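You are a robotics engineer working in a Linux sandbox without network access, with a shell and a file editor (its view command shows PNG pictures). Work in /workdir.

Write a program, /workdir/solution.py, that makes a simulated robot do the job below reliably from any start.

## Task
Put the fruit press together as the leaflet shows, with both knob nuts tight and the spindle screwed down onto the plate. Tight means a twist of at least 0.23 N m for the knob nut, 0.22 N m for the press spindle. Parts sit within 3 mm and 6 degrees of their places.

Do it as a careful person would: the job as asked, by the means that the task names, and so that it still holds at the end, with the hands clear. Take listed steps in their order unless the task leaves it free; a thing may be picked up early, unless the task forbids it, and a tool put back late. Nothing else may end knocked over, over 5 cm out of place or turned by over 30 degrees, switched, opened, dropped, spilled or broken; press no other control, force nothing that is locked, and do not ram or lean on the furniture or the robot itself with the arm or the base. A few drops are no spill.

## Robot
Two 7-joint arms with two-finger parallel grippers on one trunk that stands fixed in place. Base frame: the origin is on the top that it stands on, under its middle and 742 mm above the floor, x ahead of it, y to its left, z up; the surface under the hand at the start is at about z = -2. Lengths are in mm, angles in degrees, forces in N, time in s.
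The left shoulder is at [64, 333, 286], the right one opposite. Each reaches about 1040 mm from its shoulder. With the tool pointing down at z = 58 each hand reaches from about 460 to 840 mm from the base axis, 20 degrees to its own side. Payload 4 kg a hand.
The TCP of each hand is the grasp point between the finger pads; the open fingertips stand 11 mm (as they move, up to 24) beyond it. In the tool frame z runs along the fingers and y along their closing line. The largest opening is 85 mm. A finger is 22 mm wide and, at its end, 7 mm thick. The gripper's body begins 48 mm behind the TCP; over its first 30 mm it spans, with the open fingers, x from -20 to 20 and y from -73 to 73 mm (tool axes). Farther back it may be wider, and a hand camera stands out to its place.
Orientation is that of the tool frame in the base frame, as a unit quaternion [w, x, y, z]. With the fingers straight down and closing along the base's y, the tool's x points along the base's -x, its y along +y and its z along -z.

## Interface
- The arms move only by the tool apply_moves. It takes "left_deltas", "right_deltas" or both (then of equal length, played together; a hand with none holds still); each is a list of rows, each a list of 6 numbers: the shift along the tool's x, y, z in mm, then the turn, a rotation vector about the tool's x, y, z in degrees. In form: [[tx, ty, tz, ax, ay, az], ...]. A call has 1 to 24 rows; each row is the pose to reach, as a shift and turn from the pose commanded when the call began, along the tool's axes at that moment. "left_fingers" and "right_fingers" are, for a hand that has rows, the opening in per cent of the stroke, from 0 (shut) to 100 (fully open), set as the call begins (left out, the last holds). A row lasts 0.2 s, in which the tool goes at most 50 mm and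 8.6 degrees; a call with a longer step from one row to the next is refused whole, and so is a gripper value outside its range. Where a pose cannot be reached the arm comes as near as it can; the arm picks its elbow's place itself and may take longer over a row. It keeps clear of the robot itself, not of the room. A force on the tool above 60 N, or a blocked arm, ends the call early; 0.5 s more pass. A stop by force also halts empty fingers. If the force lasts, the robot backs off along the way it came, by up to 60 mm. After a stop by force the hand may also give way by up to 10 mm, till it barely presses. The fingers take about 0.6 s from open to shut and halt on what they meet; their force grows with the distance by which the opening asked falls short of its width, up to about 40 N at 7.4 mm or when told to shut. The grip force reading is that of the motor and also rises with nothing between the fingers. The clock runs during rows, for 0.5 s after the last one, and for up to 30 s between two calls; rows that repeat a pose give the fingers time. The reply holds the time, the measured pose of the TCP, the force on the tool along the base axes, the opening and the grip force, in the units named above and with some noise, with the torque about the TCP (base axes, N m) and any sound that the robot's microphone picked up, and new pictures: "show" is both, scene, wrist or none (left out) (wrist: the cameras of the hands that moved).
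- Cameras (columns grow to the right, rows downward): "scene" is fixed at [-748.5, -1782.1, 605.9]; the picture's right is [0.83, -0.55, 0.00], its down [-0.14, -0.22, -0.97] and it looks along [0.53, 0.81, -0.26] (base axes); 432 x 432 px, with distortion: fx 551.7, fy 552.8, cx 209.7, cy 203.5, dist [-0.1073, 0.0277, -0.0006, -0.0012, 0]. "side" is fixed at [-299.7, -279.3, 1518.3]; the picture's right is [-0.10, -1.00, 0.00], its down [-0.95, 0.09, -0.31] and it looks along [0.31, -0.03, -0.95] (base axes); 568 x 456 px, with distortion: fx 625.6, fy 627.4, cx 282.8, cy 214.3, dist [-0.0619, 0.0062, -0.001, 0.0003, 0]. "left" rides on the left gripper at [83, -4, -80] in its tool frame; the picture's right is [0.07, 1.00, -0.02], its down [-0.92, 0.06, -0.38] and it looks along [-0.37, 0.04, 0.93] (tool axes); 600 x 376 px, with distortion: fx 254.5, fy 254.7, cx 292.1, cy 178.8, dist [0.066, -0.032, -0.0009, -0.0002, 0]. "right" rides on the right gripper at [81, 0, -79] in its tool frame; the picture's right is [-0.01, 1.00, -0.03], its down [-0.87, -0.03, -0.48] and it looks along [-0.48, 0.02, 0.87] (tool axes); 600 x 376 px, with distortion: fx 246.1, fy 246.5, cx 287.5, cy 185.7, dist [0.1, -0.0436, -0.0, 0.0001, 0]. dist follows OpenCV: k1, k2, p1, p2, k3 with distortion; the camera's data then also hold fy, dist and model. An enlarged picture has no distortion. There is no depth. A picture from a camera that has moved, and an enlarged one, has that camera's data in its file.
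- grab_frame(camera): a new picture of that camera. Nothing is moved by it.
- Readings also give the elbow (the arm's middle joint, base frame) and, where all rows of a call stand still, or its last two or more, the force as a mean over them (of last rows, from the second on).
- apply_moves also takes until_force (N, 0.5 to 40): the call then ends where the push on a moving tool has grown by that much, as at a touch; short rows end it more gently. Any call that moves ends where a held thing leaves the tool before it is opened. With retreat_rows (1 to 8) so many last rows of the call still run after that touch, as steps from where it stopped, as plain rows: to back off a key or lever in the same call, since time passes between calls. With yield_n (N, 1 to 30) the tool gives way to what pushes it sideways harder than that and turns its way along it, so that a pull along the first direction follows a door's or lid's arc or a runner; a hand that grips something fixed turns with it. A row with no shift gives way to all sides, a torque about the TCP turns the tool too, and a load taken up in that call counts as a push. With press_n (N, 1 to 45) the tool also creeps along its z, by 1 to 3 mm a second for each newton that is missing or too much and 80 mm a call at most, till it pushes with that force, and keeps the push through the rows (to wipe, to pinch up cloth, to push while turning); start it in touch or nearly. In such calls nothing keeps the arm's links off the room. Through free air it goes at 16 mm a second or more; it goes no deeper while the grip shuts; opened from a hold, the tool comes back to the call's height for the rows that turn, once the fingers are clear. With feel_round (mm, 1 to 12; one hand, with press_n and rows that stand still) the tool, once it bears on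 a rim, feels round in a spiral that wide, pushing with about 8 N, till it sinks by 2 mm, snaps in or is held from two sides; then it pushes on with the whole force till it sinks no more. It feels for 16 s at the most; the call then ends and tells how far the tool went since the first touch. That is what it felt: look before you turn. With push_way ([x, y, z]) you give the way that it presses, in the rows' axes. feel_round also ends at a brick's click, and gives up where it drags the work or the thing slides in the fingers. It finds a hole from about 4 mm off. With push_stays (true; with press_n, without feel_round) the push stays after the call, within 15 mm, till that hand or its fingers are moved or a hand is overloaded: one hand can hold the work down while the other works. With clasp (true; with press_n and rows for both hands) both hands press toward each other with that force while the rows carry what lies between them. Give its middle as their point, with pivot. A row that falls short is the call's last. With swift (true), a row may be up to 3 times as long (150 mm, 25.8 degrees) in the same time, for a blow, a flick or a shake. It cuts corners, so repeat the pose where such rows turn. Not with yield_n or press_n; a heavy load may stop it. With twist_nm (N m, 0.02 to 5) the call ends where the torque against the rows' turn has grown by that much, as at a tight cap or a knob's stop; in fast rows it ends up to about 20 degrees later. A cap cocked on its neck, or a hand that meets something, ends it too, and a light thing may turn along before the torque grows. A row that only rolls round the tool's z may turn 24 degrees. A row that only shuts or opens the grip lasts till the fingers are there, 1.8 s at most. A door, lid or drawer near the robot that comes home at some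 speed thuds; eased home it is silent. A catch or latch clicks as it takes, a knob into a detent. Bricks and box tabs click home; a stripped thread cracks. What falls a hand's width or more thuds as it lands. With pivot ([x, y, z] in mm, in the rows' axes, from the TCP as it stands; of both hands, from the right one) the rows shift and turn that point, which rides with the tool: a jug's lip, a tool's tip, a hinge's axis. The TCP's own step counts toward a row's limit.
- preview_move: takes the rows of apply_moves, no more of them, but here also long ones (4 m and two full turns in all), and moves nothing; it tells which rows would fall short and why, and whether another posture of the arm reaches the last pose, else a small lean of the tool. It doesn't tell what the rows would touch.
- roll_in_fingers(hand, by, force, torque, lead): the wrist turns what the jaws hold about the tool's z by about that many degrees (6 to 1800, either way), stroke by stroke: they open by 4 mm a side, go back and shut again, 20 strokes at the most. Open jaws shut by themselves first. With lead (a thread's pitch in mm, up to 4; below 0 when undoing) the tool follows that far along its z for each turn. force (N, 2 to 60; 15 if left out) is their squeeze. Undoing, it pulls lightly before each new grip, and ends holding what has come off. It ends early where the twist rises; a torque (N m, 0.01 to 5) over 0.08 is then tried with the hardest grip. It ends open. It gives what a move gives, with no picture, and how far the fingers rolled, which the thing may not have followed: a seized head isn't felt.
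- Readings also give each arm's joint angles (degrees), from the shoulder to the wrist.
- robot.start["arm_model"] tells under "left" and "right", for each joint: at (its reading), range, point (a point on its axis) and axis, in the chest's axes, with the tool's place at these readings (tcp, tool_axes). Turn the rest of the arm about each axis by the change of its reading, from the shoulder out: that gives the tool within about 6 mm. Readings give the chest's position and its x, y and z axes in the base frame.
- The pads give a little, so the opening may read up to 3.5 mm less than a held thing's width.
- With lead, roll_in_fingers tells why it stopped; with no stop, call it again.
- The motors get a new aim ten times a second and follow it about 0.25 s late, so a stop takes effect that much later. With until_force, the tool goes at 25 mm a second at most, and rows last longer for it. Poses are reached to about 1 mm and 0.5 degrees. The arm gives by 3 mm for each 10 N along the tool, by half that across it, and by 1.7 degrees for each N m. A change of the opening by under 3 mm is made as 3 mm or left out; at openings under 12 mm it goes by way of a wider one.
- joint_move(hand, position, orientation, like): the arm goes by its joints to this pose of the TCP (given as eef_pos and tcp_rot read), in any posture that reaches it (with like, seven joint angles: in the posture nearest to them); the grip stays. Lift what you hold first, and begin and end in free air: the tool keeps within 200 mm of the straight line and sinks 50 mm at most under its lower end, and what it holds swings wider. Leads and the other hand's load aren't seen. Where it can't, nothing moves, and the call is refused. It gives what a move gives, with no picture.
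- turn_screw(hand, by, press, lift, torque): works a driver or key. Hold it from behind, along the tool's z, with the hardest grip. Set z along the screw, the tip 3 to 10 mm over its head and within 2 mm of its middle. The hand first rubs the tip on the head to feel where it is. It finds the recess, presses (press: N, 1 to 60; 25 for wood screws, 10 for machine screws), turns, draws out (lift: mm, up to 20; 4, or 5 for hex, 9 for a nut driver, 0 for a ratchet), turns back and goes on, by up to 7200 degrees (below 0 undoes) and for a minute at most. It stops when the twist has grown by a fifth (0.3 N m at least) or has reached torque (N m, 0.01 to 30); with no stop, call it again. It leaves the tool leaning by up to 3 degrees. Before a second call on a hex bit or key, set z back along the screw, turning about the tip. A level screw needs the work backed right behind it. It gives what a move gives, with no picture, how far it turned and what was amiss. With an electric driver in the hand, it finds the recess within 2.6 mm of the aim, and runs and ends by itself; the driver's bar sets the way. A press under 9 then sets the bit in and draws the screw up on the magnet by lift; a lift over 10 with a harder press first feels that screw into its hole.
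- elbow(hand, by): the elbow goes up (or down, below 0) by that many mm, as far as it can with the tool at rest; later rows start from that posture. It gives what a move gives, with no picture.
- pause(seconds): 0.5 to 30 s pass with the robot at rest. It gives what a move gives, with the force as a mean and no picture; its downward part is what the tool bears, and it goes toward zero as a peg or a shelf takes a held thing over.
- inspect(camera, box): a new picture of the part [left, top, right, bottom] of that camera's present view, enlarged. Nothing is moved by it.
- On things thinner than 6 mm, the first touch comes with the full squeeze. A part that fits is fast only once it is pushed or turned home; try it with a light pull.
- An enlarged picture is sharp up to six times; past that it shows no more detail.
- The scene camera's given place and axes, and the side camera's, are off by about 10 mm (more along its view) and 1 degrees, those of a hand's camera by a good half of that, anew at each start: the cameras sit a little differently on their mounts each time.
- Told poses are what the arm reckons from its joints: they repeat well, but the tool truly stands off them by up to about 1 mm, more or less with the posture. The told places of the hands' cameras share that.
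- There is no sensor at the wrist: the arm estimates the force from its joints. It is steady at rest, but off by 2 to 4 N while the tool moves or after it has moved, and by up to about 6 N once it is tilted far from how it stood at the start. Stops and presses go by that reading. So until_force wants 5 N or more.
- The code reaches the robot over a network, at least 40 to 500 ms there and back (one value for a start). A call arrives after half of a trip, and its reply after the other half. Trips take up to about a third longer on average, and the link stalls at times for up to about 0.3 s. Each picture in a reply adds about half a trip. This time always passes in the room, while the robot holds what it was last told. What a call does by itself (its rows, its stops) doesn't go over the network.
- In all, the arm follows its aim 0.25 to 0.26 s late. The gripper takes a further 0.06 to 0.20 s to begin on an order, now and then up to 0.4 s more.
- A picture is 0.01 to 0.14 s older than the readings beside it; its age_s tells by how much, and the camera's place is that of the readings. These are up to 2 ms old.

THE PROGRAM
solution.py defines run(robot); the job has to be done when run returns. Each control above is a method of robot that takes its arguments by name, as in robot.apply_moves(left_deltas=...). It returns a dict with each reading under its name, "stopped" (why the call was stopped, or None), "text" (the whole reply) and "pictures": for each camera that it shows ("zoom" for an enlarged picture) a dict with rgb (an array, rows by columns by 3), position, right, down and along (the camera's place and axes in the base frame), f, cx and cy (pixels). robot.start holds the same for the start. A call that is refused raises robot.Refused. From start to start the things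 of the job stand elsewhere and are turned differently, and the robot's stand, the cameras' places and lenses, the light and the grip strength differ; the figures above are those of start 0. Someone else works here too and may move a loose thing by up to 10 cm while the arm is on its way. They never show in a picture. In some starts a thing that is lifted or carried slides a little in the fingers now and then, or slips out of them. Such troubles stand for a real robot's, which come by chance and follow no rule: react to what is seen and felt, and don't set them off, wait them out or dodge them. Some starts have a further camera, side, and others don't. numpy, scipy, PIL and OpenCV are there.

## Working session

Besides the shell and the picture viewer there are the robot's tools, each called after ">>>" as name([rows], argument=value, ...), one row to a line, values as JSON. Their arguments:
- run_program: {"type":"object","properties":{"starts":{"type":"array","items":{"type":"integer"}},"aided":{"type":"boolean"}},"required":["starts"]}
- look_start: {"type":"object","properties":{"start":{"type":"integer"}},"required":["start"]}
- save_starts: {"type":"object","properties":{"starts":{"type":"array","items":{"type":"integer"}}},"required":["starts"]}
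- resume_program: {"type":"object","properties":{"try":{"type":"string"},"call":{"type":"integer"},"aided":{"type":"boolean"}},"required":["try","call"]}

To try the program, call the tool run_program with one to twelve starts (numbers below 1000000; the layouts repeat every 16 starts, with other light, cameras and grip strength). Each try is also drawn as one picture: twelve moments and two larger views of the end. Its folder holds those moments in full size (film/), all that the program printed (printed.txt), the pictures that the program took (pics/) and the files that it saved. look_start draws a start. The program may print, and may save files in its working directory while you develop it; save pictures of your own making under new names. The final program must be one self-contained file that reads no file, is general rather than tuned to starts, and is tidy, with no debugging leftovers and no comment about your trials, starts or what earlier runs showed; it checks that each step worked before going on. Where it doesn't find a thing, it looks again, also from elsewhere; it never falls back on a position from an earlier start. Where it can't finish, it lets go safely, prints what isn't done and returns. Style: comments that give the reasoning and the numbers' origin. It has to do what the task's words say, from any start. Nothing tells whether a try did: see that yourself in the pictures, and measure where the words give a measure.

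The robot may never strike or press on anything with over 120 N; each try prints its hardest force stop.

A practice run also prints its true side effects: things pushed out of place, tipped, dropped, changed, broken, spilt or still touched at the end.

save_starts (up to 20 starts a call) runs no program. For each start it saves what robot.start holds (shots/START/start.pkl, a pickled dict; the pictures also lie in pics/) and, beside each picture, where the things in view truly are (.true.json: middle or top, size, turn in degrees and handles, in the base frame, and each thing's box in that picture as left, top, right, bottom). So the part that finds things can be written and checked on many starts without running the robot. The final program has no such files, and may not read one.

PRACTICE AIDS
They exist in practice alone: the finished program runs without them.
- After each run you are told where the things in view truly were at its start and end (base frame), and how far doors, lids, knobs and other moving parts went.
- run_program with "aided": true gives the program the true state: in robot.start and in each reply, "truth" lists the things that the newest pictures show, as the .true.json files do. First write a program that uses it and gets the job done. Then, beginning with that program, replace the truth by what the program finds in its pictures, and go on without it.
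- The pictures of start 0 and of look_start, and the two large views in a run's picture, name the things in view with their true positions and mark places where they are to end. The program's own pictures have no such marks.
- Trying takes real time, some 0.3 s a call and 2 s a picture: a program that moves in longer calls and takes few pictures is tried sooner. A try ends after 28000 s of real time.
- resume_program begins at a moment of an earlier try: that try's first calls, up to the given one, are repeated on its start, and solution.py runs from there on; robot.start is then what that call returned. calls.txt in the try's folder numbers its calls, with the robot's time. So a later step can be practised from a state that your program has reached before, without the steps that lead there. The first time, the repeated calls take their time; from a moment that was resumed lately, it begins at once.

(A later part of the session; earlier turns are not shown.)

```bash
cd /workdir && cat src/70_arm.py src/80_bench.py
```

```text
# ------------------------------------------------------------------------------ the arms

class Arm:
    """One arm, always used with its elbow up, in the plane of shoulder and wrist."""

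    UPPER, FORE, HAND = 420.8, 314.3, 309.5  # between the joints' points in arm_model

    def __init__(self, robot, name):
        self.robot, self.name, self.side = robot, name, 1 if name == "left" else -1
        self.foot = np.array(robot.start["arm_model"][name]["point"][0]) * (1, 1, 0)
        self.shoulder = self.foot + 286 * UP
        self.mount, self.parked = Pose(), False
        self.load = self.grip = self.hold = None  # what it carries, how, and where in the tool's frame
        self.read(robot.start)
        self.aim = self.pose  # rows count from the pose last commanded
        self.first = View(robot.start["pictures"][name], self.mount, self.pose)

    def read(self, reply):
        w, x, y, z = reply[self.name + "_tcp_rot"]
        self.pose = Pose(reply[self.name + "_eef_pos"], Rotation.from_quat([x, y, z, w]).as_matrix())
        self.opening = reply[self.name + "_opening"]
        self.angles = np.array(reply[self.name + "_joint angles"])
        self.force, self.torque = np.array(reply[self.name + "_ft_force"]), np.array(reply[self.name + "_torque"])
        if self.load:
            self.load.pose = self.pose @ self.hold

    def note(self, reply, aim):
        """Takes in the reply to a move toward `aim`. Returns why it stopped early, or None."""
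        self.read(reply)
        self.aim = aim if aim and not reply["stopped"] else self.pose
        if self.load and ("left the tool" in reply["text"] or self.opening < self.grip.width - 7):
            load, self.load = self.load, None
            load.lost = True
            raise Trouble(f"the {load.name} slipped out of the fingers")
        return reply["stopped"]

    # Kinematics. The right arm is the left one's mirror image.

    def joints(self, pose):
        """The joint angles for a pose, or None where the arm is too short."""
        wrist = pose.p - self.HAND * pose.R[:, 2] - self.shoulder
        bend = (wrist @ wrist - self.UPPER ** 2 - self.FORE ** 2) / (2 * self.UPPER * self.FORE)
        if abs(bend) > 1:
            return None
        bend = np.arccos(bend)
        lift = np.arctan2(np.hypot(wrist[0], wrist[1]), wrist[2]) - np.arctan2(
            self.FORE * np.sin(bend), self.UPPER + self.FORE * np.cos(bend))
        rest = (turn(z=bearing(wrist)) @ turn(y=np.degrees(lift + bend))).T @ pose.R
        angles = np.degrees([-np.arctan2(wrist[1], wrist[0]), lift, 0, bend, np.arctan2(rest[1, 2], rest[0, 2]),
                             np.arccos(np.clip(rest[2, 2], -1, 1)), np.arctan2(-rest[2, 1], rest[2, 0])])
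        angles[::2] *= self.side
        return angles

    def links(self, angles):
        """The elbow, the wrist and the tool's pose at these joint angles."""
        swing, twist, roll, spin = angles[::2] * self.side
        upper = turn(z=-swing) @ turn(y=angles[1])
        fore = upper @ turn(z=twist) @ turn(y=angles[3])
        tool = fore @ turn(z=roll) @ turn(y=angles[5]) @ turn(z=spin + 180)
        elbow = self.shoulder + self.UPPER * upper[:, 2]
        wrist = elbow + self.FORE * fore[:, 2]
        return elbow, wrist, Pose(wrist + self.HAND * tool[:, 2], tool)

    def reaches(self, pose):
        """Whether elbow and wrist are within their ranges at a pose."""
        q = self.joints(pose)
        return q is not None and 3 < q[3] < 145 and q[5] < 117

    def strain(self, pose):
        """Grows toward the joints' ends and toward a straight elbow or wrist; infinite there."""
        q = self.joints(pose)
        if q is None:
            return np.inf
        room = np.array([150 - abs(q[0]), q[3] - 14, 144 - q[3], 115 - abs(q[4]), q[5] - 8, 115 - q[5], 168 - abs(q[6])])
        return np.inf if room.min() <= 0 else (12 / (room + 3)).sum()

    def spheres(self, pose, opening):
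        """Hand and forearm at a pose, as centres and radii."""
        elbow, wrist, _ = self.links(self.joints(pose))
        hand, forearm = np.vstack([finger_spheres(round(opening)), PALM]), np.array(beads(wrist, elbow, 50))
        return np.vstack([pose(hand[:, :3]), forearm[:, :3]]), np.r_[hand[:, 3], forearm[:, 3]]

    # Moves

    def rows(self, poses):
        """Poses as rows from the aim; their turns run on smoothly past half a turn."""
        rows, last = [], np.zeros(3)
        for pose in poses:
            step = self.aim.inverse() @ pose
            vector = turn_vector(step.R)
            last = min((vector + whole * unit(vector) for whole in (0, -360, 360)), key=lambda v: np.linalg.norm(v - last))
            rows.append(np.r_[step.p, last].tolist())
        return rows

    def way(self, goal, step=45.0, start=None):
        """A straight way in steps that keep under the rows' limits."""
        start = start or self.aim
        change = start.inverse() @ goal
        vector = turn_vector(change.R)
        rolls = np.abs(np.r_[change.p, vector[:2]]).max() < 1e-6
        count = 1 + int(max(np.linalg.norm(change.p) / step, np.linalg.norm(vector) / (23 if rolls else 8)))
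        return [start @ Pose(change.p * share, turn(*vector * share)) for share in np.arange(1, count + 1) / count]

    def follow(self, poses, opening=None, **options):
        """Plays poses as rows. Returns why the robot stopped early, or None."""
        if opening is not None:
            options[self.name + "_fingers"] = float(np.clip(100 * opening / STROKE, 0, 100))
        for first in range(0, len(poses), 24):
            part = poses[first:first + 24]
            reply = self.robot.apply_moves(**{self.name + "_deltas": self.rows(part)}, **options)
            if self.note(reply, None if "press_n" in options else part[-1]):
                return reply["stopped"]
        return None

    def roll(self, angle, step, pitch=0.0, **options):
        """Turns about the tool's own axis, following a thread of that pitch."""
        angles = np.linspace(0, angle, 1 + int(np.ceil(abs(angle) / step)))[1:]
        return self.follow([self.aim @ upright(pitch * a / 360 * UP, a) for a in angles], **options)

    def go(self, goal, step=45.0, **options):
        """A straight move through free air."""
        stopped = self.follow(self.way(goal, step) + [goal], **options)
        if not stopped and np.linalg.norm(self.pose.p - goal.p) > 2.5:
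            self.aim = self.pose  # a stop or a press has left the robot's aim off its pose
            stopped = self.follow(self.way(goal, step) + [goal], **options)
        if stopped or np.linalg.norm(self.pose.p - goal.p) > 4:
            self.aim = self.pose
            raise Trouble(f"the {self.name} hand did not arrive ({stopped or 'out of reach'})")

    def trim(self, goal, within=0.4):
        """Takes out what friction in the joints has left of the way to a goal. Tiny moves
        stick, but coming down again from a little higher repeats the same error."""
        point = self.hold.p if self.load else np.zeros(3)
        for _ in range(5):
            miss, skew = goal(point) - self.pose(point), turn_vector(goal.R @ self.pose.R.T)[2]
            if np.linalg.norm(miss[:2]) < within and abs(skew) < within:
                break
            aim = self.aim.shifted(0.7 * miss).spun(0.7 * skew)
            self.follow([aim.raised(z) for z in (5, 8, 5.3, 2.7, 0, 0)])

    def set_fingers(self, opening):
        self.follow([self.aim] * 4, opening)

    def shut(self, thing, grip):
        """The pads give, so the opening may read up to 3.5 mm under the width."""
        self.set_fingers(0)
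        if not -4.5 < self.opening - grip.width < 2.5:
            raise Trouble(f"the fingers shut to {self.opening} mm, which doesn't suit the {thing.name}")

    def swing(self, goal):
        """Moves joint by joint, which unlike rows doesn't let the elbow drift aside. Arcs of
        at most 80 degrees keep within the 200 mm from the straight line that are allowed."""
        start, end = self.angles, self.joints(goal)
        stages = [(self.links(q)[2], q) for q in np.linspace(start, end, 2 + int(abs(end[0] - start[0]) / 80))[1:-1]]
        for pose, angles in stages + [(goal, end)]:
            x, y, z, w = Rotation.from_matrix(pose.R).as_quat()
            stopped = self.note(self.robot.joint_move(hand=self.name, position=pose.p.tolist(),
                                                      orientation=[w, x, y, z], like=angles.tolist()), pose)
            if stopped:
                raise Trouble(f"the {self.name} arm was stopped ({stopped})")

    def station(self, azimuth, spin=0.0, reach=312.0, z=400.0, tilt=0.0):
        """A lookout high over the table. At 312 mm the upper arm stands upright."""
        return Pose(self.foot + reach * heading(azimuth) + z * UP, hand_axes(azimuth + spin, tilt))

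    def facing(self, point, distance, yaw, slant=0.0):
        """The pose from which the camera looks down on a point, 15 degrees off the tool's
        axis: that is near the picture's middle, yet clear of the fingers."""
        axes, eye = hand_axes(yaw, 15 + slant), self.first.tool.inverse()(self.first.eye.p)
        return Pose(point - axes @ (eye + distance * turn(y=-15)[:, 2]), axes)

    def park(self):
        """Stands up like a candle, which leaves the whole table to the other arm."""
        if not self.parked:
            self.swing(self.links(np.array([0, 0, 0, 20.0, 0, 30, 0]))[2])
            self.parked = True

    def unpark(self):
        if self.parked:
            self.swing(self.station(0))
            self.parked = False

    # Pictures

    def calibrate(self, views):
        """Finds how the camera truly sits on the hand, and corrects the views."""
        def adopt(mount):
            self.mount = mount
            for view in views + [self.first]:
                view.eye = view.told @ mount
        adopt(calibrate(views)[0])
        adopt(self.mount.shifted(-self.first.told.R.T @ self.first.tool.R @ fingertip_offset(views)))

    def look(self):
        return View(self.robot.grab_frame(camera=self.name)["pictures"][self.name], self.mount, self.pose)

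    def zoom(self, points, margin):
        """An enlarged picture of points and `margin` mm around them."""
        around = np.vstack([points + margin * heading(a) for a in range(0, 360, 45)])
        pixels = self.first.project((self.first.tool @ self.pose.inverse())(around))
        low = np.clip(pixels.min(0), 0, self.first.size - 50)
        high = np.clip(pixels.max(0), low + 50, self.first.size)
        reply = self.robot.inspect(camera=self.name, box=np.r_[low, high].tolist())
        return View(reply["pictures"]["zoom"], self.mount, self.pose)


def look_from(stations):
    """Moves arms together, each to its pose in `stations`, and returns a view from each."""
    ways = {arm: arm.way(pose) for arm, pose in stations.items()}
    count = max(map(len, ways.values())) + 2  # the picture may be older than the readings
    rows = {arm.name + "_deltas": arm.rows(way + way[-1:] * (count - len(way))) for arm, way in ways.items()}
    reply = next(iter(stations)).robot.apply_moves(show="wrist", **rows)
    for arm, pose in stations.items():
        arm.note(reply, pose)
    return {arm: View(reply["pictures"][arm.name], arm.mount, arm.pose) for arm in stations}


# ------------------------------------------------------------------------------ the bench

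class Bench:
    """What stands where, how to see it, and how to get a hand there."""

    SEEN = 0.42  # chance edges support up to a third of an outline, its own ones over half

    def __init__(self, robot):
        self.robot = robot
        self.arms = [Arm(robot, "left"), Arm(robot, "right")]
        self.things, self.spread = [], []  # all that is known; the places where the kit was laid out
        self.table, self.scale = 0.0, 1.0

    # Finding things

    def sweep(self, azimuths, spins, nod=True):
        """Views all round from one lookout for each arm. Nodding gives them other slants."""
        turning = {arm: -arm.side if arm.angles[6] > 0 else arm.side for arm in azimuths}
        for arm, azimuth in azimuths.items():
            arm.swing(arm.station(azimuth, spins[0] * turning[arm]))
        shots = []
        for spin in spins:
            for shape in ((), (380, 400, -20), (240, 370, 25), ()) if nod and spin == 0 else ((),):
                shots.append(look_from({arm: arm.station(azimuth, spin * turning[arm], *shape)
                                        for arm, azimuth in azimuths.items()}))
        return shots

    def survey(self):
        """Looks over the table, calibrates both cameras and finds the scale and the press."""
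        self.things = [Pole(Pose())]
        left, right = sorted(self.arms, key=lambda arm: arm.name)
        for arm in self.arms:
            arm.unpark()
        look_from({arm: arm.aim.raised(max(0, 330 - arm.pose.p[2])) for arm in self.arms})
        spins = (140, 70, 0, -70, -140)
        shots = self.sweep({right: 0, left: -55}, spins) + self.sweep({left: 0, right: 55}, spins)
        for arm in self.arms:
            arm.calibrate([shot[arm] for shot in shots])
        views = [view for shot in shots for view in shot.values()]
        press = Press(Chart(views, (0, -650), (750, 650)).seek(Press.pattern, -4, 0.96, range(0, 360, 3))[0][1], 0.96)
        # The arm next to the press does most of the work, and the kit lies all round it.
        self.arms.sort(key=lambda arm: np.linalg.norm(press.pose.p - arm.foot))
        main, helper = self.arms
        helper.swing(helper.station(0, -helper.side * helper.angles[6]))
        helper.park()
        views += [shot[main] for shot in self.sweep({main: 55 * main.side}, (100, 0, -100), nod=False)]
        self.chart = Chart(views, (-160, -950), (900, 950))
        self.gauge(views)
        self.press = self.find(Press)

    def gauge(self, views):
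        """The table's height and the kit's scale, from the white ring, which shows best."""
        disc = np.vstack([arc(0 * UP, 74, BRIGHT, count=80), arc(0 * UP, 41, DARK, count=50)])
        _, top, scale = max(((*self.chart.seek(disc, z, scale, [0])[0], scale) for z in np.arange(9.0, 36, 4)
                             for scale in np.arange(0.88, 1.09, 0.025)), key=lambda found: found[0])
        _, pose = self.chart.seek(Ring.pattern, top.p[2] - Ring.TOP * scale, scale, range(0, 360, 6))[0]
        near = sorted((view for view in views if view.contains(view.project(pose.p), 20)),
                      key=lambda view: np.linalg.norm(view.eye.p - pose.p))[:14]
        x, _ = settle(lambda x, view: moved(Ring.face, pose @ upright(x[:3], x[3]), scale + x[4]),
                      near, (3, 3, 3, 3, 0.02), 8, 0.6)
        self.table, self.scale = pose.p[2] + x[2], scale + x[4]

    def vacant(self, points, *without):
        """Whether points are away from the middles of all things known so far."""
        return np.all([apart(points, thing.pose.p) > 28 for thing in self.things if thing not in without], axis=0)

    def find(self, kind, where=None, lift=0.0):
        """Adds the best match of a kind in the survey."""
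        yaws = np.arange(0, 360 / kind.symmetry, 3) if kind.symmetry else [0]
        _, pose = self.chart.seek(kind.pattern, self.table + lift * self.scale, self.scale, yaws, 1, where or self.vacant)[0]
        self.things.append(kind(pose, self.scale))
        return self.things[-1]

    def find_leaflet(self):
        """It stands behind the press and faces it, and it has a size of its own."""
        def behind(points):
            p = self.press.pose.inverse()(points)
            return (np.abs(p[..., 0] - 300) < 110) & (np.abs(p[..., 1]) < 250)
        yaws = self.press.pose.yaw + np.arange(-24, 25, 2)
        _, pose, size = max(((*self.chart.seek(Leaflet.pattern, self.table, size, yaws, 1, behind)[0], size)
                             for size in (0.94, 0.98, 1.02)), key=lambda found: found[0])
        self.things.append(Leaflet(pose, size))

    def visible(self, arm, view, thing):
        """The samples of a thing's outline that neither the fingers nor other things hide."""
        eye = view.eye.p
        outline = moved(thing.outline(thing.pose.inverse()(eye) / thing.scale), thing.pose, thing.scale)
        sight, spheres = outline[:, :3] - eye, finger_spheres(round(arm.opening))
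        centres = view.tool(spheres[:, :3]) - eye
        share = np.clip(sight @ centres.T / (sight ** 2).sum(1, keepdims=True), 0, 1)
        shown = (np.linalg.norm(share[..., None] * sight[:, None] - centres, axis=-1) > spheres[:, 3]).all(1)
        along = outline[:, None, :3] - unit(sight)[:, None] * np.arange(4, 170, 4)[:, None]
        for other in self.things:
            if other is not thing and other.distance(thing.pose.p) < 200:
                hit = (other.distance(along, solid_below=False) < -0.5) & (along[..., 2] < eye[2])
                shown &= ~hit.any(1)
        return outline[shown & view.contains(view.project(outline[:, :3]), 4)]

    def measure(self, arm, thing, spread, reach, frame=None, guesses=np.zeros((1, 6)), stances=(None,), fine=0.3):
        """Fits a thing's outline to a close picture, or to one from each of the hand's `stances`.
        Returns its pose and the share that is seen.

        The fit starts from each of the `guesses` and has the leeway `spread`, both in mm and
        degrees along and about the axes of `frame`."""
        frame, sights, fits = frame or thing.pose, {}, [(thing.pose, 0.0)]

        def change(x):
            return frame @ Pose(x[:3], turn(*x[3:])) @ frame.inverse()
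        for stance in stances:
            if stance:
                arm.go(stance, 25)
            view = arm.zoom(np.vstack([(change(guess) @ thing.pose)(thing.rims()) for guess in guesses]), reach + 3)
            sights[view] = self.visible(arm, view, thing)
        for guess in guesses if min(map(len, sights.values())) >= 15 else ():
            x, supports = settle(lambda x, view: moved(sights[view], change(guess + x)), list(sights), spread, reach, fine)
            shares = [weakest(view, moved(sights[view], change(guess + x)), support) for view, support in zip(sights, supports)]
            fits.append((change(guess + x) @ thing.pose, np.mean(shares)))
        return max(fits, key=lambda fit: fit[1])

    def confirm(self, arm, thing, reach=3.0, stances=(None,)):
        """Updates a standing thing's pose from a close picture; False if it isn't there."""
        spread = (reach / 2, reach / 2, 0.5, 0, 0, reach / 2 if thing.symmetry else 0)
        pose, seen = self.measure(arm, thing, spread, reach, stances=stances)
        if seen > self.SEEN:
            thing.pose = pose
        return seen > self.SEEN

    def confirm_hold(self, arm):
        """Updates where the load sits in the fingers.

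        One picture tells little about distance, so a small shift is put down to sliding
        downward and swinging. A larger one is believed only if it fits clearly better, and
        then the distance has to be taken from the load's size in the picture after all."""
        thing, pads = arm.load, upright(arm.pose((0, 0, fingertip(arm.opening) - 10)), arm.pose.yaw)
        pose, seen = self.measure(arm, thing, (0.25, 1, 2, thing.sag, thing.swivel, 0.5), 4, pads)
        if seen < 0.8:
            slides = np.array([(x, 0, z, 0, swing, 0) for x in (0, -4, 4) for z in (0, -5, -10) for swing in (0, -3, 3)])
            slid, better = self.measure(arm, thing, (1, 1, 2, thing.sag, Thing.swivel, 0.5), 4, pads, slides)
            if better > seen + 0.1 + 0.01 * np.linalg.norm(slid.p - pose.p):
                pose, seen = slid, better
        if seen > self.SEEN:
            shift, thing.pose = (pose @ thing.pose.inverse())(pads.p) - pads.p, pose
            if np.linalg.norm(shift) > 1:
                thing.pose, _ = self.measure(arm, thing, (4, 1, 4, thing.sag, thing.swivel, 0.5), 2, pads, fine=0.08)
            arm.hold = arm.pose.inverse() @ thing.pose

    def pinpoint(self, thing, stance):
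        """Updates a round thing's place from two opposite sides, so that what is left of the
        camera's error cancels; False if it isn't seen. stance(yaw) gives the hand's pose."""
        arm = self.arms[0]
        costs = np.array([self.effort(arm, stance(yaw), STROKE, 0, self.obstacles(arm)) for yaw in range(0, 360, 15)])
        costs = costs[:12] + costs[12:]
        if costs.min() == np.inf:
            raise Trouble(f"the hand can't look at the {thing.name} from two sides")
        sights = {}
        for pose, sign in sorted(((stance(15 * costs.argmin() + 90 + 90 * sign), sign) for sign in (-1, 1)),
                                 key=lambda side: abs(arm.joints(side[0])[6] - arm.angles[6])):
            self.travel(arm, pose, STROKE)
            view = arm.zoom(thing.pose(thing.rims()), 10)
            sights[view] = self.visible(arm, view, thing), sign
        if min(len(outline) for outline, _ in sights.values()) < 15:
            return False

        def trace(x, view):
            outline, sign = sights[view]
            return moved(outline, Pose(x[:3] + sign * np.r_[x[3:], 0]))
        x, supports = settle(trace, list(sights), (2, 2, 2, 0.4, 0.4), 5)
        seen = np.mean([weakest(view, trace(x, view), support) for view, support in zip(sights, supports)])
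        if seen > self.SEEN:
            thing.pose = thing.pose.shifted(x[:3])
        return seen > self.SEEN

    def lookouts(self, arm, point, distance=360):
        """The easiest pose from which to look down on a point, and the easiest on another side."""
        obstacles = self.obstacles(arm)
        poses = [(self.effort(arm, pose, STROKE, 0, obstacles) + abs(slant) / 5, pose)
                 for yaw, slant in product(range(0, 360, 20), range(-45, 31, 15))
                 for pose in [arm.facing(point, distance, yaw, slant)]]
        poses = [pose for cost, pose in sorted(poses, key=lambda option: option[0]) if cost < np.inf]
        return poses[:1] + [pose for pose in poses if abs(wrap(pose.yaw - poses[0].yaw)) > 75][:1]

    def spot(self, arm, thing):
        """Searches the hand camera's present picture for a thing, and checks the best matches
        in close pictures. A holder and all that stands in it may have moved as one."""
        view = arm.look()
        middle = view.eye.p + view.eye.R[:, 2] * (self.table - view.eye.p[2]) / view.eye.R[2, 2]
        chart = Chart([view], middle - 330, middle + 330)
        groups = [([other for other in self.things if holder.distance(other.pose.p) < 0], range(-48, 49, 4))
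                  for holder in self.things if isinstance(holder, (Rack, Block)) and holder.distance(thing.pose.p) < 0]
        groups.append(([thing], np.arange(0, 360 / thing.symmetry, 4) if thing.symmetry else [0]))
        for group, yaws in groups:
            was, origin = [member.pose for member in group], Pose(group[0].pose.p).inverse()
            pattern = np.vstack([moved(member.pattern, origin @ member.pose, member.scale) for member in group])
            for score, pose in chart.seek(pattern, self.table, 1.0, yaws, 2, lambda points: self.vacant(points, *group)):
                for member, old in zip(group, was):
                    member.pose = pose @ origin @ old
                if score > 0.1 and self.confirm(arm, thing, 8):
                    return True
            for member, old in zip(group, was):
                member.pose = old
        return False

    def refind(self, arm, thing):
        """Looks for a thing from above its last place, then from above the rest of the kit."""
        searched = []
        for point in sorted([thing.pose.p, *self.spread], key=lambda p: np.linalg.norm(p - thing.pose.p)):
            if all(np.linalg.norm(point - other) > 150 for other in searched):
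                for pose in self.lookouts(arm, point)[:1 if searched else 2]:
                    self.travel(arm, pose, STROKE)
                    if self.spot(arm, thing):
                        return
                searched.append(point)
                arm = self.arms[0]
        raise Trouble(f"the {thing.name} is nowhere to be seen")

    # Keeping clear

    def obstacles(self, arm, *without):
        robot = [(Column if other is arm else ParkedArm)(Pose(other.foot)) for other in self.arms]
        return [thing for thing in self.things if thing is not arm.load and thing not in without] + robot

    def gaps(self, arm, pose, opening, obstacles):
        """How far hand, forearm and load would be from each obstacle, and last from the table."""
        centres, radii = arm.spheres(pose, opening)
        if arm.load:
            rims = (pose @ arm.hold)(arm.load.rims())
            centres, radii = np.vstack([centres, rims]), np.r_[radii, np.zeros(len(rims))]
        low = centres[:, 2] - radii
        gaps = []
        for thing in obstacles:
            near = (low < thing.pose.p[2] + thing.height + 40) & (apart(centres, thing.pose.p) < radii + thing.radius + 40)
            gaps.append((thing.distance(centres[near]) - radii[near]).min() if near.any() else 40)
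        return np.minimum(gaps + [low.min() - self.table], 40)

    def effort(self, arm, pose, opening, rise, obstacles):
        """How awkward it is to come down on a pose from `rise` above; infinite if impossible."""
        strain = max(arm.strain(pose), arm.strain(pose.raised(rise)))
        if strain == np.inf:
            return strain
        gaps = self.gaps(arm, pose, opening, obstacles)
        return np.inf if gaps.min() < 1 else strain + (20 / gaps[:-1] - 0.5).sum()

    def travel(self, arm, goal, opening=None):
        """Up, across and down to a goal in free air, on the lowest way that stays clear."""
        for other in self.arms:
            if other is not arm and not other.parked:
                self.travel(other, other.station(0))
                other.park()
        arm.unpark()
        obstacles = self.obstacles(arm)

        def lifted(pose, height, pull):
            """The pose at that height, drawn toward the lookout circle till the arm can hold it."""
            home = arm.station(bearing(pose.p - arm.foot), z=pose.p[2]).p - pose.p
            for share in np.linspace(pull, 1, 20):
                higher = pose.shifted(share * home).raised(max(0, height - pose.p[2]))
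                if arm.strain(higher) < max(2.5, arm.strain(pose) + 0.1):
                    break
            return higher

        def room(poses, opening):
            if not all(map(arm.reaches, poses)):
                return -np.inf
            return min(self.gaps(arm, pose, opening, obstacles).min() for pose in poses)

        # 170 mm passes over the crate, the funnel and whatever else isn't charted. The swing
        # across is less exact than the straight legs, so it keeps 25 mm off.
        hang = arm.pose.p[2] - arm.load.pose.p[2] if arm.load else 24
        before, after = arm.opening, arm.opening if opening is None else opening
        ends, best = np.minimum([room([arm.aim], before), room([goal], after)], 20) - 1, (-np.inf,)
        for pull, extra in product((0, 0.5, 1), range(0, 181, 30)):
            first, last = (lifted(pose, self.table + 170 + hang + extra, pull) for pose in (arm.aim, goal))
            if room([first, last], before) == -np.inf:
                continue
            a, b = arm.joints(first) + arm.angles - arm.joints(arm.aim), arm.joints(last)
            across = [arm.links(q)[2] for q in np.linspace(a, b, 2 + int(np.abs((b - a) * (3, 3, 3, 3, 1, 1, 1)).max() / 6))]
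            gaps = np.array([room(arm.way(first, 20), before), room(arm.way(goal, 20, last), after), room(across, before)])
            lack = np.minimum(gaps - np.r_[ends, 25], 0).sum()
            if (gaps > np.r_[np.minimum(ends, 0), 8]).all() and lack > best[0] + 2:
                best = lack, first, last
            if best[0] > -2:
                break
        if best[0] == -np.inf:
            raise Trouble(f"the {arm.name} hand has no clear way")
        _, first, last = best
        if np.linalg.norm(first.p - arm.aim.p) > 1:
            arm.go(first, 30)
        arm.swing(last)
        arm.go(goal, 14, opening=opening)  # slow enough for a force stop to end under 120 N
```

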